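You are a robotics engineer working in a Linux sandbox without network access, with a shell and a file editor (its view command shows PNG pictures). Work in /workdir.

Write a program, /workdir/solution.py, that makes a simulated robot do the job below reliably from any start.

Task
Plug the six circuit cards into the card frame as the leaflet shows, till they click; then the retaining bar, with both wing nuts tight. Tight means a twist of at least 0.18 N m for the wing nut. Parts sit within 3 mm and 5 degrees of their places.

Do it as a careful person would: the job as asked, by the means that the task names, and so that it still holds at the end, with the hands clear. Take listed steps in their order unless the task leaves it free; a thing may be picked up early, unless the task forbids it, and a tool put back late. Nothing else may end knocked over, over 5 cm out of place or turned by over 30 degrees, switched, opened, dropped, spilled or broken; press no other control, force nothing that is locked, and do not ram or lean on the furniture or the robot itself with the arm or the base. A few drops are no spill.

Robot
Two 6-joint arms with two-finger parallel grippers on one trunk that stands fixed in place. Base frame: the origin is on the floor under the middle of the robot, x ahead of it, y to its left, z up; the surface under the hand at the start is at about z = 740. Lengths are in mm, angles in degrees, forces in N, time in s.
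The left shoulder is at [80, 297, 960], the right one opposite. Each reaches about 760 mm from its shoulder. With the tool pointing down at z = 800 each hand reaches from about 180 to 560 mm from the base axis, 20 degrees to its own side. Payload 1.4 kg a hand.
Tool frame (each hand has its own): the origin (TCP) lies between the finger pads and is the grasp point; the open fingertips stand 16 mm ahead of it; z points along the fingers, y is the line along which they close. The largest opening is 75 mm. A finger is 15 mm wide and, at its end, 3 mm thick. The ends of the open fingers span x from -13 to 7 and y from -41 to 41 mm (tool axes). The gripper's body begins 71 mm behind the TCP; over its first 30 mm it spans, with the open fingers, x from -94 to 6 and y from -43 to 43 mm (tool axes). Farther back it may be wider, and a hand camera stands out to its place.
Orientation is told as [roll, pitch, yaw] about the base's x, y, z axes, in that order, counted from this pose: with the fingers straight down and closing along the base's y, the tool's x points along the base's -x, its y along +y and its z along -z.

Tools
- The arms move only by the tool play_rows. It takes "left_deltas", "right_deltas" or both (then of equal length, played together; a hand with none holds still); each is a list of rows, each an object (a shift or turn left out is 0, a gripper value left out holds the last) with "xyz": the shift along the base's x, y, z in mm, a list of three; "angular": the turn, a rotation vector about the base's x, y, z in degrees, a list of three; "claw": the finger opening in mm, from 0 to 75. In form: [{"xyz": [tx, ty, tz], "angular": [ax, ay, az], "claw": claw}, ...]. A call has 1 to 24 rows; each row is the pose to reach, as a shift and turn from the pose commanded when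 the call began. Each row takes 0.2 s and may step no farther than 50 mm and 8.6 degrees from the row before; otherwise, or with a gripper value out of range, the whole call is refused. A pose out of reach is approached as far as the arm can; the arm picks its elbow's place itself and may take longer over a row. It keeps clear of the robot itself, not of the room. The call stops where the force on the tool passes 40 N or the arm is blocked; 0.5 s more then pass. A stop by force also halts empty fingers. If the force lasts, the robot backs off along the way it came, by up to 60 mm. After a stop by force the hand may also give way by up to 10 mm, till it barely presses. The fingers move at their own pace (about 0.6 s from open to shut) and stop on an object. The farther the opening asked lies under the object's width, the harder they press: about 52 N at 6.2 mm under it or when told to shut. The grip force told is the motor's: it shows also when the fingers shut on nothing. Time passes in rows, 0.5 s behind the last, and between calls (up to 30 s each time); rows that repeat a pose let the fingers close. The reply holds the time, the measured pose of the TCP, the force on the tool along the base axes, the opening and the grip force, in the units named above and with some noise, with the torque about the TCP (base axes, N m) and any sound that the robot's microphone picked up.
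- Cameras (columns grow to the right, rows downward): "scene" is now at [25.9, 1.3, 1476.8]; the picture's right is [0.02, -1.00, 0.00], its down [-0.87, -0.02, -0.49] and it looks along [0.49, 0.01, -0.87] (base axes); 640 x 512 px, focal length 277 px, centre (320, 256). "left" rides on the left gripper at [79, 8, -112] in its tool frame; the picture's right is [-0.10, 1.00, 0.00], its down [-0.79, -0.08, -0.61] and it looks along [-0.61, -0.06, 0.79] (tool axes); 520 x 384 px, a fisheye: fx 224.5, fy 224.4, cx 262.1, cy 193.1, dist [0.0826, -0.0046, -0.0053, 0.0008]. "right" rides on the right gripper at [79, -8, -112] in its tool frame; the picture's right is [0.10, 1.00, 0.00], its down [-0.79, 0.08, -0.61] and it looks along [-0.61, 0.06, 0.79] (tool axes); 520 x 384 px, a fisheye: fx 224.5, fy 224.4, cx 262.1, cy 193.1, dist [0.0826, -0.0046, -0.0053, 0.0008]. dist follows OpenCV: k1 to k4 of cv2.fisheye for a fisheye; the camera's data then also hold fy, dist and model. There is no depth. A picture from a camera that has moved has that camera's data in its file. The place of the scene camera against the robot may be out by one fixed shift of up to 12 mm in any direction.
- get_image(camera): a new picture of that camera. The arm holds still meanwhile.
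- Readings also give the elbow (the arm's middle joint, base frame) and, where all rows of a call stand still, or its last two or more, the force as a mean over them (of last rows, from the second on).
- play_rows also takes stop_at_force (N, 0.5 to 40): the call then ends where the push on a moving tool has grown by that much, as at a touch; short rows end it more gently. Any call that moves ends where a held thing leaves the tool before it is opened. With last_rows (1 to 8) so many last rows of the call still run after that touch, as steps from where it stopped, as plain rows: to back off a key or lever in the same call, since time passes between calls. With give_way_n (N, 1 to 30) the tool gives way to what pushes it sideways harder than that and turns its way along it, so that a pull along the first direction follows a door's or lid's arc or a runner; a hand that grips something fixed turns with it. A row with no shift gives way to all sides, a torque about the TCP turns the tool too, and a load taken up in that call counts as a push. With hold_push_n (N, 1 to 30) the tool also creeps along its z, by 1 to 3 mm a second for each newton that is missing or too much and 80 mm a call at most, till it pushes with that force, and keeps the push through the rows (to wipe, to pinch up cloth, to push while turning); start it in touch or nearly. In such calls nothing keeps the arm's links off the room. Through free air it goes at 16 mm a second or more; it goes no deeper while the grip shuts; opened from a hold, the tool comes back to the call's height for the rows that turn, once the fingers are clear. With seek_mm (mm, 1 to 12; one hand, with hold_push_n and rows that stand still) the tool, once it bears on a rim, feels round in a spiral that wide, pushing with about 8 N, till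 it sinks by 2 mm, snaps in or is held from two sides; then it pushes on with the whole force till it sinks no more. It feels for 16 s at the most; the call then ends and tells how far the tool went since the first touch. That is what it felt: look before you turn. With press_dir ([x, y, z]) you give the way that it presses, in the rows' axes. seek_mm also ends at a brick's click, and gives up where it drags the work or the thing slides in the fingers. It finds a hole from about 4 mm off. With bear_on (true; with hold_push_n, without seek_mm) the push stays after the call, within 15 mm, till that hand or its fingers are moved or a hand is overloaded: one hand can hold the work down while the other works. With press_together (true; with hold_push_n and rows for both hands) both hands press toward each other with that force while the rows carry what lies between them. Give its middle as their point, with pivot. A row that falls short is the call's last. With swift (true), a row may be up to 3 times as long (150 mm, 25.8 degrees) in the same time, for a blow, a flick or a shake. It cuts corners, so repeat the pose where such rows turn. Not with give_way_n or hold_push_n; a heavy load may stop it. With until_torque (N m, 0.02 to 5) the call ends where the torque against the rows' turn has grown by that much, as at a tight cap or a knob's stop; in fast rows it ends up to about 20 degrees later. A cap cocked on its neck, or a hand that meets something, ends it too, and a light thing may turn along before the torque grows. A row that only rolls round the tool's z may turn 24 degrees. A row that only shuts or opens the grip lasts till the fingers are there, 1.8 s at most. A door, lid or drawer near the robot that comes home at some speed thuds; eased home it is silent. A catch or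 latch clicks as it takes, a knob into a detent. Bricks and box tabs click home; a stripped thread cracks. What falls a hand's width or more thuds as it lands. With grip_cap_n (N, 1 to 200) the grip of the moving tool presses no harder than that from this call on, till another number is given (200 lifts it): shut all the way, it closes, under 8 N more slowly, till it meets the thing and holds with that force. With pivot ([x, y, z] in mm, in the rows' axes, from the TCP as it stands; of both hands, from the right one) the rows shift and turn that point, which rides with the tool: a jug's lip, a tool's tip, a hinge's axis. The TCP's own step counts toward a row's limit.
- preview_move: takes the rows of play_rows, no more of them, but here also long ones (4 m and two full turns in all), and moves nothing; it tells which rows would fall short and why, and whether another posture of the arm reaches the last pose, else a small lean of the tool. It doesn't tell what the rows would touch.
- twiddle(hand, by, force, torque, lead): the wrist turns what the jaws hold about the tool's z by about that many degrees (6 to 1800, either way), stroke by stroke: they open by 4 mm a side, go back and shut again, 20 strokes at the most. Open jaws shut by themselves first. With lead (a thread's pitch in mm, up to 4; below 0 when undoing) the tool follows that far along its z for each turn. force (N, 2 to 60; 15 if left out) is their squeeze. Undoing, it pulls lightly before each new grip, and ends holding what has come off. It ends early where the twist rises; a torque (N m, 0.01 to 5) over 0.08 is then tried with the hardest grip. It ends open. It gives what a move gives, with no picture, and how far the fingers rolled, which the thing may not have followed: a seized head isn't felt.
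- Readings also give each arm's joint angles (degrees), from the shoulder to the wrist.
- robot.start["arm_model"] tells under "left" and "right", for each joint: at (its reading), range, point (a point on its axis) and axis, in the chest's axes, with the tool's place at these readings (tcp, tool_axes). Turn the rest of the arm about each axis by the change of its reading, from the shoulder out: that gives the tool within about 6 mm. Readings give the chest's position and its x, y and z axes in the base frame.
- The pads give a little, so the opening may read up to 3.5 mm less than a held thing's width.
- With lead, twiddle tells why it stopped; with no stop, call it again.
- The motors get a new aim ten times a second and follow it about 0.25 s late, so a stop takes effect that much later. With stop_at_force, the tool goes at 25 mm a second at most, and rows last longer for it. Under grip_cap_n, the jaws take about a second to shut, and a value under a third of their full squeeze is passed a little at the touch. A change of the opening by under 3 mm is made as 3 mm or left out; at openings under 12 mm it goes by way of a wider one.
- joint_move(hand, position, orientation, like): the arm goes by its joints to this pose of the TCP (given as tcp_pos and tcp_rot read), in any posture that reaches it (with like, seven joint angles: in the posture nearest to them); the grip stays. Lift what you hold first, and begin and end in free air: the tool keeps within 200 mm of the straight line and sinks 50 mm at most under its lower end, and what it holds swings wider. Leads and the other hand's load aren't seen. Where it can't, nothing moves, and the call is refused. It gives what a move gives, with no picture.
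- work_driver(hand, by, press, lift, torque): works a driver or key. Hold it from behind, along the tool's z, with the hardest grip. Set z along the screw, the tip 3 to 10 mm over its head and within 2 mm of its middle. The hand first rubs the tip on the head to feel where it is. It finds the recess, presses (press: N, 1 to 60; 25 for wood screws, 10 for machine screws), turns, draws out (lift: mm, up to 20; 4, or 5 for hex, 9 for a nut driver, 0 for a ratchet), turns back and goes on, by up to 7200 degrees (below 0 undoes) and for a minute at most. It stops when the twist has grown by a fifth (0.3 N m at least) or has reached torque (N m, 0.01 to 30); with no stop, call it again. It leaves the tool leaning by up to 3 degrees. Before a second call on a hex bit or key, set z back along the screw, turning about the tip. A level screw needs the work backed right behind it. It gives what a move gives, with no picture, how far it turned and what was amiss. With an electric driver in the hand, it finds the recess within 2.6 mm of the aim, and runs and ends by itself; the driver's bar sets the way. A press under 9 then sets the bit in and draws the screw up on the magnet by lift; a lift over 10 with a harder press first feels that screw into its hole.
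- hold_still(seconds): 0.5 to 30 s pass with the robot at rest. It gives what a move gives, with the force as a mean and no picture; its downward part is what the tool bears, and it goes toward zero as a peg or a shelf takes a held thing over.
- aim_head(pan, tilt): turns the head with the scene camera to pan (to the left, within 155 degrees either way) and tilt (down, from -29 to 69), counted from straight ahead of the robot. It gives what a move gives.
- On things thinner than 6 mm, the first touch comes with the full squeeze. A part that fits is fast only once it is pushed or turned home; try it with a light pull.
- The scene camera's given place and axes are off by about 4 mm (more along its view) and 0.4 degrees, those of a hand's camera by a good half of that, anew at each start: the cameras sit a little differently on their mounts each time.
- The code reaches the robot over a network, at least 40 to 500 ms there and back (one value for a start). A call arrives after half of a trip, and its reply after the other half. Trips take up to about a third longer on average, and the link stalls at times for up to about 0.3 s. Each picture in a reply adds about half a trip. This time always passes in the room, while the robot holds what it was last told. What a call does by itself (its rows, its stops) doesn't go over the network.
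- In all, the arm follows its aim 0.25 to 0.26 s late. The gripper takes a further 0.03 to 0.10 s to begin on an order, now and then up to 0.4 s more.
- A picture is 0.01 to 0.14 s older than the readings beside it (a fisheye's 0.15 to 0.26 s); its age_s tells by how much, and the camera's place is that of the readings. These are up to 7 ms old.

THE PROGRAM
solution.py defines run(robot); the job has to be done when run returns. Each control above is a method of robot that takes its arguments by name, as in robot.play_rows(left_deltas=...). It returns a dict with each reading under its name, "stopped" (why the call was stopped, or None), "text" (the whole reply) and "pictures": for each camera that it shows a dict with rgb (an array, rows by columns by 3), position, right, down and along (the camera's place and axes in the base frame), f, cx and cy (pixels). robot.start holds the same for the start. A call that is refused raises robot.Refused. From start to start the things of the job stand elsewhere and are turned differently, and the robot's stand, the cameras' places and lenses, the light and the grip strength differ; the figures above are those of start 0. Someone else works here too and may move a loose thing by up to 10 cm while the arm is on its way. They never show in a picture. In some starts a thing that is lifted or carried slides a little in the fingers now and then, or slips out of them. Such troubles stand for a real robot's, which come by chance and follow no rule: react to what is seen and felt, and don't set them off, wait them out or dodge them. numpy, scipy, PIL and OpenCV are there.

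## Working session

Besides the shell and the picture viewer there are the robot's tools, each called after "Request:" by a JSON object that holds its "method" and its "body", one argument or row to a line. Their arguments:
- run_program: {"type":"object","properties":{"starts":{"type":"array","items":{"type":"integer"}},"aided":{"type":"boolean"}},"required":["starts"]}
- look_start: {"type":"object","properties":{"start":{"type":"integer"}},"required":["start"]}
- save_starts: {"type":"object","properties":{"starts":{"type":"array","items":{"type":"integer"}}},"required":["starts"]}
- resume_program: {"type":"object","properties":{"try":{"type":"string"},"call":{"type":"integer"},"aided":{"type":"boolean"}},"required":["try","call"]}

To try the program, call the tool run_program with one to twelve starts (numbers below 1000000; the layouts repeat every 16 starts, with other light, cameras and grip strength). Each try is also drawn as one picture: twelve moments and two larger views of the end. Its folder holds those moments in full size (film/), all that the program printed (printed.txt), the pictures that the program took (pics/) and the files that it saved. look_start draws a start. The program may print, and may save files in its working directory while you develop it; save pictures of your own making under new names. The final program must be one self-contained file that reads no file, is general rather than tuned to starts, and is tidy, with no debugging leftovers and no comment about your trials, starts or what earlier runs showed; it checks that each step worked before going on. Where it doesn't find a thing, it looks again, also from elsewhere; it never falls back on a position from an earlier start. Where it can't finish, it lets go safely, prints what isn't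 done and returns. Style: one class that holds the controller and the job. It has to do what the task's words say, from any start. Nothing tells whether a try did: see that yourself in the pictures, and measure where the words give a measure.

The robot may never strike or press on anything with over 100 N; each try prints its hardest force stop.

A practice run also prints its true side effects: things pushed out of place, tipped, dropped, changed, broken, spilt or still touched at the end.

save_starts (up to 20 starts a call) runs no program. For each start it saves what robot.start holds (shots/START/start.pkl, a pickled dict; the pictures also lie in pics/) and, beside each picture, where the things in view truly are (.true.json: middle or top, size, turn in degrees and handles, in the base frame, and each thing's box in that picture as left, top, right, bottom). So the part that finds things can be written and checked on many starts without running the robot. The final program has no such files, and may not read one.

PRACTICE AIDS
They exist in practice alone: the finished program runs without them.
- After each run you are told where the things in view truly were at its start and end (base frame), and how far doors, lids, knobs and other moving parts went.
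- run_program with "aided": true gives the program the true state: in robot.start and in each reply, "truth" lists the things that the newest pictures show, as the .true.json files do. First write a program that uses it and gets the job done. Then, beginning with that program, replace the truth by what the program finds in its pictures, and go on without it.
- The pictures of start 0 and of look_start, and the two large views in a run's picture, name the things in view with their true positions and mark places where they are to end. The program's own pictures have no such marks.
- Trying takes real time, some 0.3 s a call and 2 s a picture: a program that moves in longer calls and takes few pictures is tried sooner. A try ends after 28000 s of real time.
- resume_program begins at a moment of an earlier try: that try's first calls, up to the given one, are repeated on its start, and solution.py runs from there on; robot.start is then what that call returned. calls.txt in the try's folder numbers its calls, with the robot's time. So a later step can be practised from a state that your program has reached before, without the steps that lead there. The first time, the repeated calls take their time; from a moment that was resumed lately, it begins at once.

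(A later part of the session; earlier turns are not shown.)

```bash
cd /workdir && cat src/50_core.py src/55_move.py
```

```text
class CardFrameJob:
    """The controller of both arms, what it knows of the bench, and the job itself."""

    def __init__(self, robot):
        self.robot = robot
        self.random = np.random.default_rng(0)
        self.state, self.doubt = np.zeros(57), np.eye(57) * 1e4
        self.arms = {hand: Bag(lead=np.zeros(6), trim=np.zeros(6), adrift=False) for hand in SIDE}
        self.note(robot.start)
        spread = np.r_[[1.5] * 6, 0.4 * JOINT_SAG + 0.01, JOINT_PLAY, [0.4] * 3, [0.25] * 3]
        for hand, arm in self.arms.items():
            self.state[STATE[hand][6:12]] = JOINT_SAG
            self.doubt[STATE[hand], STATE[hand]] = spread ** 2
            arm.command, arm.looked_at = arm.read, arm.joints
            arm.mount = self.camera_mount(hand, view_of(robot.start['pictures'][hand]))
            arm.goal = self.tool(hand)
        self.bodies = {'frame': frame_solids(), 'card board': card_board_solids(),
                       'clamp board': clamp_board_solids()}
        self.parts = {colour: card_part('unknown', 'card board', flat(*holder, BOARD_TOP))
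                      for colour, holder in zip(LEAFLET, HOLDERS)}
        self.parts['bar'] = bar_part('clamp board', flat(-35, 0, 22, 90))
        self.to_do, self.last_seen = [*LEAFLET, 'bar', *NUTS], {}
        self.walls, self.busy, self.setbacks, self.losses = [], None, 0, 0
        self.limit = 3600  # DEV

    # -------------------------------------------------------------- readings

    def call(self, name, **arguments):
        try:
            reply = getattr(self.robot, name)(**arguments)
        except self.robot.Refused as refusal:
            raise RuntimeError(f'{name} is refused: {refusal}') from refusal
        self.note(reply)
        return reply

    def note(self, reply):
        for hand, arm in self.arms.items():
            if hand + '_tcp_pos' in reply:
                turn = Rotation.from_euler('xyz', reply[hand + '_tcp_rot'], degrees=True)
                arm.read = pose(reply[hand + '_tcp_pos'], turn.as_matrix() @ DOWN)
                arm.joints = arm_joints(hand, arm.read)
                arm.opening, arm.torque = reply[hand + '_gripper_width'], reply[hand + '_torque']

    def camera_mount(self, hand, view):
        """Where a hand's camera truly sits, told by the fingers in its picture."""
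        arm = self.arms[hand]
        backdrop = blind(box((-400, 300), (-400, 400), (150, 151), 'mat'))
        fingers = model_of([backdrop] + finger_solids(hand, arm.opening), 1.5)
        view.free[245:] = 0
        given = inv(arm.read) @ view.pose
        found = fit_edges([(view, inv(given))], fingers, np.eye(4), [2.3] * 3 + [0.25] * 3)
        return inv(found.pose) @ given

    def play_kept(self, hand, joints):
        """How much of the play seen at the last look still holds at these joint angles."""
        return np.exp(-((joints - self.arms[hand].looked_at) / 12) ** 2)

    def bias(self, hand, joints):
        """True joint angles less those that the motors read."""
        offset, sag, play, _ = self.state[STATE[hand]].reshape(4, 6)
        return (offset + sag * weight_torques(hand, joints) + play * self.play_kept(hand, joints)
                - JOINT_BACKLASH * self.arms[hand].lead)

    def tool(self, hand):
        """The best guess at where the tool truly is."""
        joints = self.arms[hand].joints
        return arm_pose(hand, joints + self.bias(hand, joints))

    def room(self, hand, tool):
        """The room left at a pose as the motors will read it, which is what the robot goes by."""
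        joints = arm_joints(hand, tool)
        return room_left(hand, arm_pose(hand, joints - self.bias(hand, joints)))

    def mount(self, hand):
        return nudge(self.state[STATE[hand][18:]]) @ self.arms[hand].mount

    def where(self, name):
        """The pose of a hand, a large thing or a part, in the base frame."""
        if name in SIDE:
            return self.tool(name)
        if name in LANDMARKS:
            x, y, yaw = self.state[STATE[name]]
            return flat(x, y, TABLE, yaw)
        if name == 'table':
            return pose((0, 0, TABLE))
        return self.where(self.parts[name].on) @ self.parts[name].pose

    def attach(self, name, support, where=None):
        """From now on the part rides with `support`."""
        where = self.where(name) if where is None else where
        self.parts[name].on, self.parts[name].pose = support, inv(self.where(support)) @ where

    def riders(self, support):
        return {name: part for name, part in self.parts.items() if part.on == support}

    def load_of(self, support, but=None):
        """The solids of the parts that ride with `support`, in its frame."""
        return [solid for name, part in self.riders(support).items() if name != but
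                for solid in placed(part.solids, part.pose)]

    # -------------------------------------------------------------- seeing

    def unsettle(self, name, mm, degrees):
        """Allow that a large thing has moved by about this much."""
        self.doubt[STATE[name], STATE[name]] += np.square([mm, mm, degrees])

    def relocate(self, name, where):
        index = STATE[name]
        self.state[index] = *where[:2, 3], yaw_of(where)
        self.doubt[index, :] = self.doubt[:, index] = 0
        self.unsettle(name, 8, 3)

    def model(self, name):
        """A large thing with what it bears; shiny loose parts serve as occluders only."""
        solids = list(self.bodies[name])
        for part in self.riders(name).values():
            solids += [s if part.plain else blind(s) for s in placed(part.solids, part.pose)]
        return model_of(solids)

    def look(self, hand):
        """Take a picture with a hand's camera and learn from the large things in it."""
        arm = self.arms[hand]
        view = view_of(self.call('get_image', camera=hand)['pictures'][hand])
        view.hand, view.sighted = hand, set()
        self.screen(view)

        play, kept = STATE[hand][12:18], self.play_kept(hand, arm.joints)
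        self.state[play] *= kept
        self.doubt[play, :] *= kept[:, None]
        self.doubt[:, play] *= kept
        self.doubt[play, play] += JOINT_PLAY ** 2 * (1.5 - kept ** 2)
        arm.looked_at = arm.joints
        for name in sorted(LANDMARKS, key=lambda n: norm(self.where(n)[:2, 3] - arm.read[:2, 3])):
            self.unsettle(name, 0.2, 0.05)
            self.sight(view, name)
        return view

    def screen(self, view):
        """Mask the gripper's body; `view.beyond` also masks the fingers and what they hold."""
        hand = view.hand
        opening, seen = self.arms[hand].opening, inv(self.mount(hand))
        hide(view, gripper_body(opening), seen)
        view.beyond = Bag(**{**vars(view), 'free': view.free.copy()})
        hide(view.beyond, finger_solids(hand, opening), seen, 2)
        hide(view.beyond, self.load_of(hand), seen, 4)

    def camera(self, view):
        return self.tool(view.hand) @ self.mount(view.hand)

    def expected(self, view, name):
        """How a large thing should appear, and how that changes with the filter's state."""
        hand, joints = view.hand, self.arms[view.hand].joints
        where, tool = self.where(name), self.tool(hand)

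        def into_thing(origin, axes):
            to_thing = where[:3, :3].T
            lever = np.radians(np.cross(axes.T, where[:3, 3] - origin)).T
            return np.block([[to_thing @ axes, to_thing @ lever], [np.zeros((3, 3)), to_thing @ axes]])

        by_joint = -into_thing(tool[:3, 3], np.eye(3)) @ arm_jacobian(hand, joints)
        jacobian = np.zeros((6, len(self.state)))
        jacobian[:, STATE[hand]] = np.hstack([by_joint, by_joint * weight_torques(hand, joints),
                                              by_joint, -into_thing(tool[:3, 3], tool[:3, :3])])
        jacobian[:, STATE[name]] = into_thing(where[:3, 3], np.eye(3))[:, [0, 1, 5]]
        return inv(self.camera(view)) @ where, jacobian

    def sight(self, view, name):
        """Fit a large thing near where it is expected and correct the filter by it."""
        seen, jacobian = self.expected(view, name)
        if norm(seen[:3, 3]) > 520:
            return False
        model = self.model(name)
        spread = jacobian @ self.doubt @ jacobian.T
        loose = 4 * spread + np.diag([1.0] * 3 + [0.1] * 3)
        if np.trace(spread[:3, :3]) > 40:
            seen_at = self.scan(view, name, model, 30, (-4, -2, 0, 2, 4))
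            found = fit_edges([(view.beyond, np.eye(4))], model, seen_at, loose, prior=seen)
        else:
            found = fit_edges([(view.beyond, np.eye(4))], model, seen, loose, (8, 4, 3))
        miss = step_of(inv(seen) @ found.pose)
        noise = 5 * found.spread + np.diag([0.01] * 3 + [0.001] * 3)
        self.trace('sight', name, found, miss, miss @ np.linalg.solve(spread + noise, miss))
        if found.count < 120 or found.quality < 0.55:
            return False
        if miss @ np.linalg.solve(spread + noise, miss) > 40:
            self.unsettle(name, 4, 1.5)
            spread = jacobian @ self.doubt @ jacobian.T
            if miss @ np.linalg.solve(spread + noise, miss) > 90:
                return False
        gain = self.doubt @ jacobian.T @ np.linalg.inv(spread + noise)
        self.state += gain @ miss
        self.doubt -= gain @ jacobian @ self.doubt
        self.doubt = (self.doubt + self.doubt.T) / 2
        view.sighted.add(name)
        return True

    def scan(self, view, name, model, reach, turns):
        """The best match for a large thing within `reach` of its place, in the camera's frame."""
        camera = self.camera(view)
        best = match(view.beyond, camera, model, self.where(name), 25, 160, reach, turns, 3.0)[0]
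        return inv(camera) @ best[1]

    def whim(self):
        """A random extra cost after mishaps, so that another way gets its turn."""
        return self.random.uniform(0, 1.5 * self.setbacks + 0.5 * self.losses)

    def trace(self, *things):
        pass

    def refit(self, view, name, spread, spans=(8, 4, 3), nudges=()):
        """Fit a part in a picture, from its believed pose and from nudged ones.

        The pose found is in the frame of what bears the part.
        """
        part, where = self.parts[name], self.where(name)
        around = placed(finger_solids(view.hand, self.arms[view.hand].opening + 1),
                        inv(where) @ self.tool(view.hand))
        for other in (*LANDMARKS, view.hand):
            if norm(self.where(other)[:2, 3] - where[:2, 3]) < 260:
                around += placed(self.bodies.get(other, []) + self.load_of(other, but=name),
                                 inv(where) @ self.where(other))
        around = [blind(solid) for solid in around]
        views = [(view, inv(self.camera(view)) @ self.where(part.on))]
        found = max((fit_edges(views, model_of(part.solids + placed(around, inv(step)), part.spacing, shy=4),
                               part.pose @ step, spread, spans, part.pose)
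                     for step in (np.eye(4), *nudges)), key=lambda fit: fit.quality)
        self.trace('refit', name, found, step_of(inv(part.pose) @ found.pose))
        return found

    # -------------------------------------------------------------- moving

    def play(self, hand, aims, **options):
        """Send joint aims as rows; returns the last reply."""
        arm = self.arms[hand]
        poses = [arm.command]
        for joints in aims:
            start, goal = poses[-1], arm_pose(hand, np.clip(joints, JOINT_LOW - 1, JOINT_HIGH + 1))
            count = int(max(np.divide(gap(start, goal), (48, 8.2)))) + 1
            poses += [between(start, goal, (k + 1) / count) for k in range(count)]
        heard = ''
        for first in range(1, len(poses), 24):
            batch, origin = poses[first:first + 24], arm.command
            rows = [{'xyz': (p[:3, 3] - origin[:3, 3]).tolist(),
                     'angular': vec_of(p[:3, :3] @ origin[:3, :3].T).tolist()} for p in batch]
            reply = self.call('play_rows', **{hand + '_deltas': rows}, **options)
            heard += reply['text']
            arm.command = batch[-1]
            if reply['stopped'] or 'short by' in reply['text']:
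                self.trace('cut')
                self.halted(hand)
                break
        for name, part in self.riders(hand).items():
            if arm.opening < part.widths[0] - 0.5:
                raise LookupError(f'the {name} has slipped')
        return Bag(stopped=reply['stopped'], clicked='snap' in heard or 'click' in heard)

    def halted(self, hand):
        arm = self.arms[hand]
        arm.command, arm.goal, arm.adrift = arm.read, self.tool(hand), True

    def follow(self, hand, path, forces=None, **options):
        """Take the tool through true joint angles, leading each joint by its friction."""
        arm = self.arms[hand]
        if arm.adrift:
            self.anchor(hand)
        last, aims = arm_joints(hand, arm.goal), []
        for k, joints in enumerate(path):
            arm.lead = np.clip(arm.lead + (joints - last) / 0.25, -1, 1)
            arm.target = joints - self.bias(hand, joints - self.state[STATE[hand][:6]])
            extra = 0 if forces is None else yielding(hand, joints, forces[k])
            aims.append(arm.target + JOINT_FRICTION * arm.lead - JOINT_DROOP + arm.trim + extra)
            last = joints
        arm.goal = arm_pose(hand, last)
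        return self.play(hand, aims + aims[-1:], **options)

    def line(self, hand, start, goal, step):
        """Joint angles along a straight line, slowing toward its end."""
        count = int(1.3 * max(np.divide(gap(start, goal), (step, min(step, 6))))) + 2
        shares = np.sin(np.pi / 2 * np.arange(1, count + 1) / count)
        return [arm_joints(hand, between(start, goal, share)) for share in shares]

    def glide(self, hand, goal, step=6.0, **options):
        return self.follow(hand, self.line(hand, self.arms[hand].goal, goal, step), **options)

    def press(self, hand, force, start=(0, 0, 0), rows=4):
        """Stay in place and let the push go from `start` to `force`."""
        joints = arm_joints(hand, self.arms[hand].goal)
        return self.follow(hand, [joints] * rows, np.linspace(start, force, rows + 1)[1:])

    def retrim(self, hand):
        """After a move through free air: allow next time for what the joints fell short."""
        arm = self.arms[hand]
        if not arm.adrift:
            arm.trim = np.clip(arm.trim + 0.35 * (arm.target - arm.joints), -3, 3)

    def grip(self, hand, opening, squeeze=200):
        if self.call('play_rows', **{hand + '_deltas': [{'claw': float(opening)}]}, grip_cap_n=squeeze)['stopped']:
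            self.halted(hand)
        return self.arms[hand].opening

    def obstacles(self, but=()):
        frame = self.where('frame')
        blocks = [block(pose(), (-500, 1500), (-1500, 1500), (0, TABLE)),
                  block(frame, (-128, 128), (-62, 61), (0, 31)),
                  block(frame, (-95, 95), (-34, 34), (0, SOCKET_TOP))] + self.walls
        blocks += [block(frame, (-95, 95), (34 * s, 43 * s), (0, GUIDE_TOP)) for s in (-1, 1)]
        for x in STUDS:
            blocks += [block(frame, (x - 6, x + 6), (-6, 6), (0, POST_TOP)),
                       block(frame, (x - 3, x + 3), (-3, 3), (0, STUD_TOP))]
        for name in LANDMARKS[1:]:
            blocks += blocks_of(self.bodies[name], self.where(name))
        for name, part in self.parts.items():
            if part.on not in SIDE and name not in but:
                blocks += blocks_of(part.solids, self.where(name))
        return blocks

    def outline(self, hand):
        """Points on the gripper and on what it holds."""
        load = self.load_of(hand)
        points = gripper_skin(hand, self.arms[hand].opening)
        return np.vstack([points, skin(load, 6)]) if load else points

    def route(self, hand, start, goal):
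        """Joint angles from one pose to another that keep as clear of everything as may be."""
        points, blocks = self.outline(hand), self.obstacles()
        ends = [(end, clearance(hand, points, end, blocks) - 1) for end in (start, goal)]

        def stopover(end, rise, drift):
            for share in np.linspace(1, 0, 11):
                trial = shifted(end, (*drift, share * rise))
                if room_left(hand, trial) > 2:
                    return arm_joints(hand, trial)
            return arm_joints(hand, end)

        def rate(stops, enough):
            path, worst = [], 0.0
            for joints, far in zip(stops, stops[1:]):
                while norm(far - joints) > 1e-6 and worst > enough:
                    here = arm_pose(hand, joints)
                    room = clearance(hand, points, here, blocks)
                    wanted = min([22] + [free + 0.3 * gap(here, end)[0] for end, free in ends])
                    worst = min(worst, room - wanted)
                    speed = gap(here, arm_pose(hand, joints + 0.01 * unit(far - joints)))
                    step = np.clip(0.8 * room, 7, 36)
                    stride = 0.01 / max(np.divide(speed, (step, min(0.4 * step, 7.5))))
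                    joints = joints + min(stride, 9, norm(far - joints)) * unit(far - joints)
                    path.append(joints)
            return worst, path

        first, last = arm_joints(hand, start), arm_joints(hand, goal)
        best = rate([first, last], -np.inf)
        for attempt in range(150):
            if best[0] > -0.5 - attempt / 12:
                break
            drifts = self.random.normal(0, np.clip(attempt - 3, 0, 40), (2, 2))
            rises = [30 * (attempt + 1)] * 2 if attempt < 4 else self.random.uniform(15, 170, 2)
            stops = [stopover(*choice) for choice in zip((start, goal), rises, drifts)]
            if attempt > 4 and attempt % 2:
                stops.insert(1, np.mean(stops, 0) - (0, *self.random.uniform(0, 25, 2), 0, 0, 0))
            best = max(best, rate([first, *stops, last], best[0]), key=lambda way: way[0])
        self.trace('route', best[0], attempt, len(best[1]))
        if best[0] < -17:
            raise RuntimeError(f'the {hand} arm finds no clear way')
        return best[1]

    def travel(self, hand, goal):
        """Go round all obstacles to a pose in free air."""
        arm = self.arms[hand]
        if max(room_left(hand, goal), self.room(hand, goal)) < -1:
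            raise RuntimeError('a place that the job needs is out of reach')
        if self.busy != hand:
            self.park()
        self.busy = hand
        for _ in range(3):
            arm.goal = self.tool(hand)
            path = [arm_joints(hand, arm.goal)] + self.route(hand, arm.goal, goal)
            ease = [path[-1] + share * (path[max(len(path) - 2, 0)] - path[-1]) for share in (0.4, 0.1, 0)]
            self.follow(hand, path[1:-1] + ease)
            if not arm.adrift:
                return self.retrim(hand)
        raise RuntimeError(f'the {hand} arm is held up on its way')

    def anchor(self, hand):
        """After a stop the robot's aim is unknown: give it a known one."""
        arm = self.arms[hand]
        here = raised(arm.read, 3)
        angles = Rotation.from_matrix(here[:3, :3] @ DOWN).as_euler('xyz', degrees=True)
        with suppress(RuntimeError):
            self.call('joint_move', hand=hand, position=here[:3, 3].tolist(),
                      orientation=angles.tolist(), like=np.insert(arm.joints, 2, 0).tolist())
            arm.command = here
        arm.adrift, arm.trim = False, np.zeros(6)

    def park(self):
        if self.busy:
            self.travel(self.busy, parking(self.busy))
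        self.busy = None

    def run_in(self, hand, goal, work, height):
        """A pose above the goal from which every joint has some way to go."""
        joints, pivot = arm_joints(hand, goal), carry(goal, work)
        axes = rot_z(bearing_of(hand, pivot))
        starts = [raised(turned(goal, axes @ turn, pivot), height)
                  for turn in product((-3, 3), (-4, -2, 0, 2, 4), (-3, 3))]
        return max(starts, key=lambda start: min(
            room_left(hand, start), (np.abs(arm_joints(hand, start) - joints) / JOINT_FRICTION).min()))

    def home_in(self, hand, wanted, look, work, within, height=12.0, tries=3):
        """Repeat one and the same approach till the camera shows the tool where it is wanted.

        `work` holds the points (tool frame) that matter, `within` the level and the upright
        miss that they may have. Returns whether they got there.
        """
        def there():
            miss = carry(self.tool(hand), work) - carry(wanted(), work)
            self.trace('miss', miss, self.arms[hand].target - self.arms[hand].joints)
            return norm(miss[:, :2], axis=1).max() < within[0] and np.abs(miss[:, 2]).max() < within[1]

        offset = inv(wanted()) @ self.run_in(hand, wanted(), np.mean(work, 0), height + 6)
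        for _, repeat in product(range(tries), range(4)):
            goal = wanted()
            above = raised(goal, 0.6 * height)
            self.follow(hand, self.line(hand, self.arms[hand].goal, goal @ offset, 14)
                        + self.line(hand, goal @ offset, above, 6)[:-1] + self.line(hand, above, goal, 3))
            if self.arms[hand].adrift or gap(self.tool(hand), goal)[0] > 11:
                self.glide(hand, raised(self.tool(hand), 25))
                raise RuntimeError(f'something is in the way of the {hand} hand')
            self.retrim(hand)
            if repeat == 3 or there():
                look()
                if there():
                    return True
        return False
```

```bash
cd /workdir && cat src/60_survey.py src/65_hold.py src/67_loose.py
```

```text
    # -------------------------------------------------------------- finding things

    def overview(self, names=LANDMARKS):
        """Find large things with the head camera, the arms being out of its way."""
        sides = {'frame': 0, 'card board': 230, 'clamp board': -250}
        scores = dict.fromkeys(names, 0.0)
        for pan, tilt in ((0, 60), (20, 55), (-20, 55), (0, 69)):
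            self.call('aim_head', pan=pan, tilt=tilt)
            view = view_of(self.call('get_image', camera='scene')['pictures']['scene'])
            for name in [name for name in names if scores[name] < 0.42]:
                model = self.model(name)
                height = 30 if name == 'frame' else BOARD_TOP
                rough = match(view, view.pose, model, flat(430, sides[name], TABLE), height,
                              190, 230, range(0, 360, 12), 5)[0][1]
                score, where = max((match(view, view.pose, model, rough @ flat(0, 0, 0, flip), height,
                                          190, 25, range(-9, 10, 3), 3.5)[0] for flip in (0, 180)),
                                   key=lambda result: result[0])
                self.trace('overview', name, score, where[:2, 3], yaw_of(where))
                if score > scores[name]:
                    self.relocate(name, where)
                    scores[name] = score
            if min(scores.values()) > 0.42:
                return
        if min(scores.values()) < 0.25:
            raise RuntimeError(f'the {min(scores, key=scores.get)} is not to be seen')

    def in_sight(self, hand, tool, spot):
        """Whether the robot's own trunk leaves a spot free to the camera of a hand at this pose."""
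        return distance(np.linspace((tool @ self.mount(hand))[:3, 3], spot, 20)[:-1], pose(), self.walls) > 0

    def vantage(self, hand, spot, yaw, height, least_lean=0):
        """A reachable pose at about this height from which the camera has a spot in view."""
        points, blocks = self.outline(hand), self.obstacles()
        heading = rot_z(yaw)[:, 0]
        inward = -rot_z(bearing_of(hand, spot))[:, 0]
        for back, ahead, lean in sorted(product(range(0, 300, 20), range(0, 130, 20), range(least_lean, 31, 10)),
                                        key=lambda choice: np.dot(choice, (1, 1.1, 3))):
            place = np.array([spot[0] + ahead, spot[1], height]) + back * inward + (30 - 2.0 * lean) * heading
            view = aim(place, yaw, lean)
            if (room_left(hand, view) > 6 and clearance(hand, points, view, blocks) > 18
                    and self.in_sight(hand, view, spot)):
                return view
        return None

    def survey(self):
        """Find the frame and the boards, then look closely with the hands."""
        for hand, arm in self.arms.items():
            self.follow(hand, np.linspace(arm_joints(hand, arm.goal), arm_joints(hand, parking(hand)), 14)[1:])
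        self.overview()
        boards = np.array([self.where(name)[:3, 3] for name in LANDMARKS[1:]])
        self.front, self.back, self.side = boards[:, 0].min() - 200, boards[:, 0].mean() + 235, boards[1, 1] - 200
        self.walls = [block(pose(), (self.back, 1200), (-900, 900), (0, TABLE + 270)),
                      block(pose(), (0, 900), (-1000, self.side), (0, TABLE + 110)),
                      block(pose(), (-150, 70), (-110, 110), (0, 1500)),
                      block(pose(), (-150, 155), (-425, 425), (0, 855))]
        self.walls += [block(pose(), (-10, 110), (245 * s, 355 * s), (0, 1000)) for s in (-1, 1)]

    def inspect(self, hand, name, turn=0.0, height=930.0, spot=(0, 0, 0), lean=0):
        """Look at a large thing from above; if it isn't there, find it again."""
        for other_side in (0, 0, 30, -30, 60):
            place = carry(self.where(name), spot)
            yaw = bearing_of(hand, place) + turn + other_side
            lookout = self.vantage(hand, place, yaw, height, lean)
            if lookout is None:
                continue
            self.travel(hand, lookout)
            view = self.look(hand)
            if name in view.sighted or self.regain(view, name):
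                return view
            self.park()
            self.overview([name])
        raise RuntimeError(f'the {name} cannot be made out')

    def regain(self, view, name):
        """Search a picture widely for a large thing that has been moved."""
        model = self.model(name)
        seen = self.scan(view, name, model, 125, range(-42, 43, 6))
        found = fit_edges([(view.beyond, np.eye(4))], model, seen, [10] * 3 + [4] * 3, (12, 6, 3))
        self.trace('regain', name, found)
        if found.quality < 0.6 or found.count < 200:
            return False
        self.relocate(name, self.camera(view) @ found.pose)
        return self.sight(view, name)

    def face_frame(self):
        """Tell the frame's ends apart: the sockets' dark slits run out toward the red panel."""
        lead = 0.0
        for turn in (0, 50, -50):
            view = self.inspect('left', 'frame', turn)
            model, seen = self.model('frame'), inv(self.camera(view)) @ self.where('frame')
            for x in SLOTS:
                front, rear = (colours_at(view.beyond, model, seen, [(x, s * y, SOCKET_TOP) for y in range(20, 33)])
                               for s in (-1, 1))
                if min(len(front), len(rear)) > 4:
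                    lead += np.log((rear[:, 1].mean() + 5) / (front[:, 1].mean() + 5))
            self.trace('facing', lead)
            if abs(lead) > 1.2:
                break
        if lead < 0:
            self.state[STATE['frame'][2]] += 180
            self.unsettle('frame', 1, 0.2)

    def standing_cards(self):
        """For each card that stands in a holder, its place on the card board."""
        return {name: part.pose[:2, 3] for name, part in self.riders('card board').items() if not part.loose}

    def free_holders(self, but=None):
        """The poses in which a card can be stood in an empty holder."""
        taken = [place for name, place in self.standing_cards().items() if name != but]
        return [flat(*place, BOARD_TOP, yaw) for place, yaw in product(HOLDERS, (0, 180))
                if all(norm(other - place) > 30 for other in taken)]

    def sort_cards(self):
        """Tell which card stands in which holder, and which way it faces."""
        colours, places = zip(*self.standing_cards().items())
        shades, faces = [[] for _ in places], [{-1: [], 1: []} for _ in places]
        model = model_of(self.bodies['card board'] + [
            solid for place in places for solid in placed(card_solids('unknown'), flat(*place, BOARD_TOP))])
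        for side in (1, -1):
            board = self.where('card board')
            turn = wrap(yaw_of(board) + 90 * (1 + side) - bearing_of('left', board[:3, 3]))
            view = self.inspect('left', 'card board', np.clip(turn, -80, 80), 925, (20 * side, -30, 0), 20)
            seen = inv(self.camera(view)) @ self.where('card board')
            wood = np.median(colours_at(view.beyond, model, seen, list(product(
                range(-70, 71, 10), (-140, -35, -25, 90, 130), [BOARD_TOP]))), 0)
            view.beyond.image = view.image * (COLOURS['wood'][:3] / wood).astype(np.float32)
            for k, (x, y) in enumerate(places):
                shades[k] += list(colours_at(view.beyond, model, seen, list(product(
                    [x + 6 * side], y + np.arange(-20, 21, 2), [BOARD_TOP + 72]))))
                faces[k][side] += list(colours_at(view.beyond, model, seen, list(product(
                    [x + 3 * side], y + np.arange(-30, 31, 1.5), BOARD_TOP + np.arange(30, 46, 1.5)))))
        looks = opponent(np.array([np.median(shade or [COLOURS['unknown'][:3]], 0) for shade in shades]))
        known = opponent(np.array([COLOURS[colour][:3] for colour in colours]) * SHADE)
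        costs = norm((known[:, None] - looks) * (0.7, 1, 1), axis=2)
        for colour, k in zip(colours, linear_sum_assignment(costs)[1]):
            ahead, behind = (studded(faces[k][side]) for side in (1, -1))
            self.trace('card', colour, k, costs[:, k], ahead, behind, len(faces[k][1]), len(faces[k][-1]), len(shades[k]))
            self.parts[colour] = card_part(colour, 'card board', flat(
                *places[k], BOARD_TOP, 0 if ahead > behind else 180) @ CARD_SLOUCH)
    # -------------------------------------------------------------- taking hold

    def locate(self, view, name, share=1.0):
        """Follow a resting part in a picture, where at least this share of its least quality shows."""
        part = self.parts[name]
        found = self.refit(view, name, part.at_rest)
        if found.quality < share * part.least_quality:
            raise LookupError(f'the {name} is not where it was')
        if found.quality > part.good_quality - 0.25:
            part.pose = found.pose

    def track(self, view, name, sure=True):
        """Follow a held part, which may slide or swing in the fingers."""
        part = self.parts[name]
        pads = inv(part.pose) @ pose((0, 0, 10))
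        swings = [turned(np.eye(4), swing * pads[:3, 1], pads[:3, 3]) for swing in (-6, -3, 3, 6)]
        tight = [0.5, 0.3, 0.3, 0.3, 0.4, 0.3] if sure else [1.5, 1, 1, 0.7, 1.5, 0.7]
        found = self.refit(view, name, spread_about(pads, tight), (3, 3), [] if sure else swings[1:3])
        if found.quality < part.good_quality:
            moved = self.refit(view, name, spread_about(pads, [3, 1, 3, 1, 5, 1]), (5, 3), swings)
            found = moved if moved.quality > found.quality + 0.06 else found
        if found.quality > part.good_quality - 0.25:
            part.pose = found.pose

    def take(self, hand, name, grip, rise):
        """Grip a resting part, with the tool at `grip` in its frame, and lift it."""
        part, arm = self.parts[name], self.arms[hand]

        def wanted():
            return self.where(name) @ grip

        self.grip(hand, part.opening)
        self.travel(hand, raised(wanted(), 25))
        self.locate(self.look(hand), name)
        self.home_in(hand, wanted, lambda: self.locate(self.look(hand), name, 0.65), [(0, 0, 10)], part.leeway)
        if part.settle:
            self.glide(hand, raised(arm.goal, wanted()[2, 3] - self.tool(hand)[2, 3] - part.settle))
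            self.grip(hand, 0, 6)
            self.trace('width0', arm.opening)
        self.trace('at', step_of(inv(wanted()) @ self.tool(hand)))
        if arm.opening > part.widths[0]:
            self.grip(hand, 0, part.squeeze)
        self.trace('width', arm.opening)
        if not part.widths[0] < arm.opening < part.widths[1]:
            self.grip(hand, part.opening)
            self.glide(hand, raised(arm.goal, 25))
            raise LookupError(f'the {name} is not between the fingers')
        part.origin = Bag(support=part.on, pose=part.pose, grip=grip)
        self.attach(name, hand)
        part.pose = squared(part.pose, part.axis)
        before = part.pose  # DEV
        self.glide(hand, raised(arm.goal, rise), 6)
        self.unsettle(part.origin.support, 1.5, 0.5)
        self.track(self.look(hand), name, sure=False)
        self.trace('in hand', step_of(self.parts[name].pose @ inv(before)))

    def steer(self, name, place, points, within, height, mark='frame'):
        """Bring a held part to `place()`, judged by some of its points; says whether it got there."""
        part = self.parts[name]
        hand = part.on

        def wanted():
            return place() @ inv(part.pose)

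        def above():
            return raised(wanted(), height + (20 if room_left(hand, raised(wanted(), height + 20)) > 5 else 5))

        def look():
            view = self.look(hand)
            self.track(view, name)
            if mark and mark not in view.sighted and not self.regain(view, mark):
                self.inspect(hand, mark, height=980)
                self.travel(hand, above())

        self.travel(hand, above())
        look()
        return self.home_in(hand, wanted, look, carry(part.pose, points), within, height)

    def lower(self, name, place, step=3.0, push=(0, 0)):
        """Move a held part straight to a place, with a rising push; returns how far above it the part stays."""
        hand = self.parts[name].on
        path = self.line(hand, self.arms[hand].goal, place @ inv(self.parts[name].pose), step)
        self.follow(hand, path, np.outer(np.linspace(*push, len(path)), (0, 0, -1)))
        self.trace('lowered', step_of(inv(place) @ self.where(name)), self.reply.get(hand + '_contact_force'))
        return self.where(name)[2, 3] - place[2, 3]

    def feel_in(self, name, place, points):
        """Lower a held part into a place; if it lands on the rim, wipe it to and fro till it drops in."""
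        way, lead = unit(np.cross(self.tool(self.parts[name].on)[:3, 1], (0, 0, 1))), 0

        def miss():
            return carry(self.where(name), points) - carry(place, points)

        def sunk():
            return miss()[:, 2].max() < 5.5

        self.lower(name, place, 2)
        for side in (1, -1):
            while not sunk() and side * lead < 15 and side * miss().mean(0) @ way < 3:
                lead += 3 * side
                self.lower(name, shifted(place, lead * way), 1.5)
        if lead and sunk():
            self.lower(name, place)
        return sunk()

    def thread(self, name, place, holes):
        """Bring a held part's holes down over the studs' tips."""
        hand = self.parts[name].on
        for attempt in range(4):
            aside = self.random.normal(0, 0.3 * attempt, 3) * (1, 1, 0)
            self.steer(name, lambda: shifted(place(STUD_TOP + 2.5), aside), holes, (1.0, 2), 10)
            if self.feel_in(name, shifted(place(STUD_TOP - 8.8), aside), holes):
                self.track(self.look(hand), name)
                miss = carry(inv(place(STUD_TOP)) @ self.where(name), holes) - holes
                self.trace('holes', miss)
                if miss[:, 2].max() < -3.3 and norm(miss[:, :2], axis=1).max() < 4.5:
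                    return
            self.glide(hand, raised(self.tool(hand), 20))
        raise RuntimeError(f'the {name} does not go over the stud')

    def let_go(self, name, support, where=None):
        part, hand = self.parts[name], self.parts[name].on
        self.attach(name, support, where)
        self.grip(hand, part.opening)
        self.glide(hand, raised(self.arms[hand].goal, 25), 8)

    def set_down(self, name, support, target, grip):
        """Put a part, held by `grip`, down so that it rests at `target` in its support's frame."""
        part = self.parts[name]
        tool = target @ inv(squared(inv(grip), part.axis))
        corners = np.vstack([solid.corners for solid in part.solids])

        def place(height):
            sunk = carry(target, corners)[:, 2].min() - carry(tool @ part.pose, corners)[:, 2].min()
            return self.where(support) @ raised(tool @ part.pose, sunk + height)

        self.steer(name, lambda: place(4), [(0, 0, 0)], (5, 1.5), 12, None)
        self.lower(name, place(-0.5), 2)
        self.let_go(name, support)

    # -------------------------------------------------------------- parts that lie about

    def nearest_board(self, place):
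        return min(LANDMARKS[1:], key=lambda board: norm(self.where(board)[:2, 3] - place[:2]))

    def nearest_hand(self, place):
        return min(SIDE, key=lambda hand: range_of(hand, place) + 60 * SIDE[hand])

    def side_views(self, name, place):
        """Pictures of a place from two sides with their cameras' poses, the known parts masked."""
        hand, views = self.nearest_hand(place), []
        for turn in (-45, 45, 0, 85, -85):
            lookout = self.vantage(hand, place + (0, 0, 25), bearing_of(hand, place) + turn, 915)
            if lookout is not None and len(views) < 2:
                self.travel(hand, lookout)
                view = self.look(hand)
                for mark in LANDMARKS:
                    alike = [s for s in self.bodies[mark] if s.edges and mark == 'frame' and name == 'black']
                    hide(view.beyond, self.load_of(mark) + alike, inv(self.camera(view)) @ self.where(mark), 1)
                views.append((view.beyond, self.camera(view)))
        return views

    def card_in_holder(self, colour, views):
        """Note a card that shows standing in a holder; says whether one does."""
        board, model = self.where('card board'), model_of(card_solids(colour), 2.0)
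        views = [(view, inv(camera) @ board) for view, camera in views]
        found = max((fit_edges(views, model, holder @ pose((0, y, 0)) @ CARD_SLOUCH, [0.7, 5, 0.3, 0.5, 1.5, 0.5])
                     for holder, y in product(self.free_holders(), (-8, 0, 8))),
                    key=lambda fit: fit.quality * (fit.count > 100))
        self.trace('holder', colour, found, found.pose[:3, 3])
        if found.quality > 0.56 and found.count > 100:
            self.parts[colour] = card_part(colour, 'card board', found.pose)
            self.sort_cards()
        return colour in self.parts

    def find_fallen(self, name, near):
        """Search for a card or the bar near a place, then round the large things."""
        marks = sorted(LANDMARKS, key=lambda mark: norm(self.where(mark)[:3, 3] - near))
        for place in (near, *(self.where(mark)[:3, 3] for mark in marks)):
            place = np.r_[place[:2], TABLE]
            views = self.side_views(name, place)
            if not views:
                continue
            if name in LEAFLET and self.card_in_holder(name, views):
                return
            found = fallen_card(views, name, place) if name in LEAFLET else fallen_bar(views, place)
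            self.trace('fallen', name, found, found and found.pose[:3, 3], found and tilt_of(found.pose))
            if found and found.quality > 0.6 and found.count > 100:
                board = self.nearest_board(found.pose[:3, 3])
                where = inv(self.where(board)) @ found.pose
                self.parts[name] = fallen(card_part(name, board, where) if name in LEAFLET else bar_part(board, where))
                return
        raise RuntimeError(f'the {name} is not to be seen')

    def end_grips(self, hand, name, where, leans=range(-35, 46, 5)):
        """The ways to take a nut by its wing tips or a card by its handle's ends, as (cost, grip), best first."""
        part, grips = self.parts[name], []
        points = gripper_skin(hand, part.opening)
        blocks = self.obstacles(but=[name]) + blocks_of(part.solids, where)
        for side, lean in product((1, -1), leans):
            across = side * where[:3, part.axis]
            yaw, slant = np.degrees([np.arctan2(-across[0], across[1]), np.arcsin(across[2])])
            for share in (1, 0.5) if abs(slant) > 8 else (0,):
                turn = rot_z(yaw) @ rot_x(share * slant) @ rot_y(-lean) @ DOWN
                tool = pose(carry(where, part.handle), turn) @ pose((-0.7, 0, 4 - FINGERTIP))
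                room = min(room_left(hand, tool), room_left(hand, raised(tool, 30)))
                if room < 3 or not self.in_sight(hand, tool, carry(where, part.handle)):
                    continue
                tool = lowest_clear(hand, points, tool, blocks)
                hold = 0 if tool is None else purchase(inv(tool) @ where, part.ends)
                if hold > 0:
                    cost = (5 * max(0.7 - hold, 0) + abs(slant) * (1 - share) / 10 + max(12 - room, 0) / 3
                            + abs(lean) / 60 + self.whim())
                    grips.append((cost, inv(where) @ tool))
        return sorted(grips, key=lambda grip: grip[0])

    def free_spots(self, name):
        """Places with room for a part: between the boards, on the clamp board, or for a card on the holders."""
        blocks, board = self.obstacles(but=[name]), inv(self.where('clamp board'))
        reach = 24 if name in NUTS else 56
        spots = [] if name in NUTS else [carry(self.where('card board'), (0, y, HOLDER_TOP)) for y in (-90, 30)]
        for x, y in product(np.arange(self.front + 115, 600, 30),
                            np.arange(self.side + 90, self.where('card board')[1, 3], 30)):
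            on_board = (np.abs(carry(board, (x, y, 0))[:2]) + reach < (86, 156)).all()
            spots.append(np.array([x, y, TABLE + BOARD_TOP * on_board]))
        halo = np.vstack([ring(0, 0, 4, radius, radius) for radius in range(8, reach + 1, 8)])
        return [spot for spot in spots if distance(halo, pose(spot), blocks) > 3.5]

    def set_down_plan(self, name, hand, grip, tilt, fits=lambda where: True):
        """A free place, as (cost, pose), where a part held by `grip` can rest at about this tilt."""
        part = self.parts[name]
        held = squared(inv(grip), part.axis)
        miss, lean = lean_for(held, tilt)
        if miss > 17:
            return None
        rest = resting(part.solids, (aim((0, 0, 0), 0, lean) @ held)[:3, :3])
        here, options = self.where(name)[:3, 3], []
        for spot, turn in product(self.free_spots(name), range(-90, 91, 15)):
            where = flat(*spot, bearing_of(hand, spot) + turn) @ rest
            room = room_left(hand, raised(where @ inv(held), 25))
            if room > 5:
                options.append((miss / 8 + max(18 - room, 0) / 6 + norm(spot - here) / 200
                                + (spot[2] < TABLE + 1) + self.whim(), where))
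        points, blocks = gripper_skin(hand, part.opening), self.obstacles(but=[name])
        return next((option for option in sorted(options, key=lambda option: option[0])[:400]
                     if clearance(hand, points, option[1] @ inv(held), blocks) > 0.5
                     and fits(option[1])), None)

    def best_move(self, name, *stages):
        """How to take a loose part and where to put it, by the first of the stages that has a way, or None.

        A stage gives (cost, target) or None for a hand and a grip; the first one leads to the part's goal.
        """
        part = self.parts[name]
        holds = [(0, part.on, inv(part.pose))] if part.on in SIDE else sorted(
            ((cost, hand, grip) for hand in SIDE for cost, grip in self.end_grips(hand, name, self.where(name))),
            key=lambda hold: hold[0])
        firmest = max((purchase(inv(grip), part.ends) for _, _, grip in holds), default=0)
        holds = [hold for hold in holds if purchase(inv(hold[2]), part.ends) >= min(firmest, 0.4)]
        for stage in stages:
            moves = []
            for cost, hand, grip in holds:
                plan = (len(moves) < 3 or stage is stages[0]) and stage(hand, grip)
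                if plan:
                    moves.append(Bag(cost=cost + plan[0], hand=hand, grip=grip, target=plan[1],
                                     to_goal=stage is stages[0]))
            if moves:
                return min(moves, key=lambda move: move.cost)
        return None

    def lay_aside(self, name, move, rise):
        """Put a loose part down elsewhere, where it has to be made out anew."""
        support = self.nearest_board(move.target[:3, 3])
        target = inv(self.where(support)) @ move.target
        if self.parts[name].on not in SIDE:
            self.take(move.hand, name, move.grip, rise)
        self.set_down(name, support, target, move.grip)
        self.forget(name)
```

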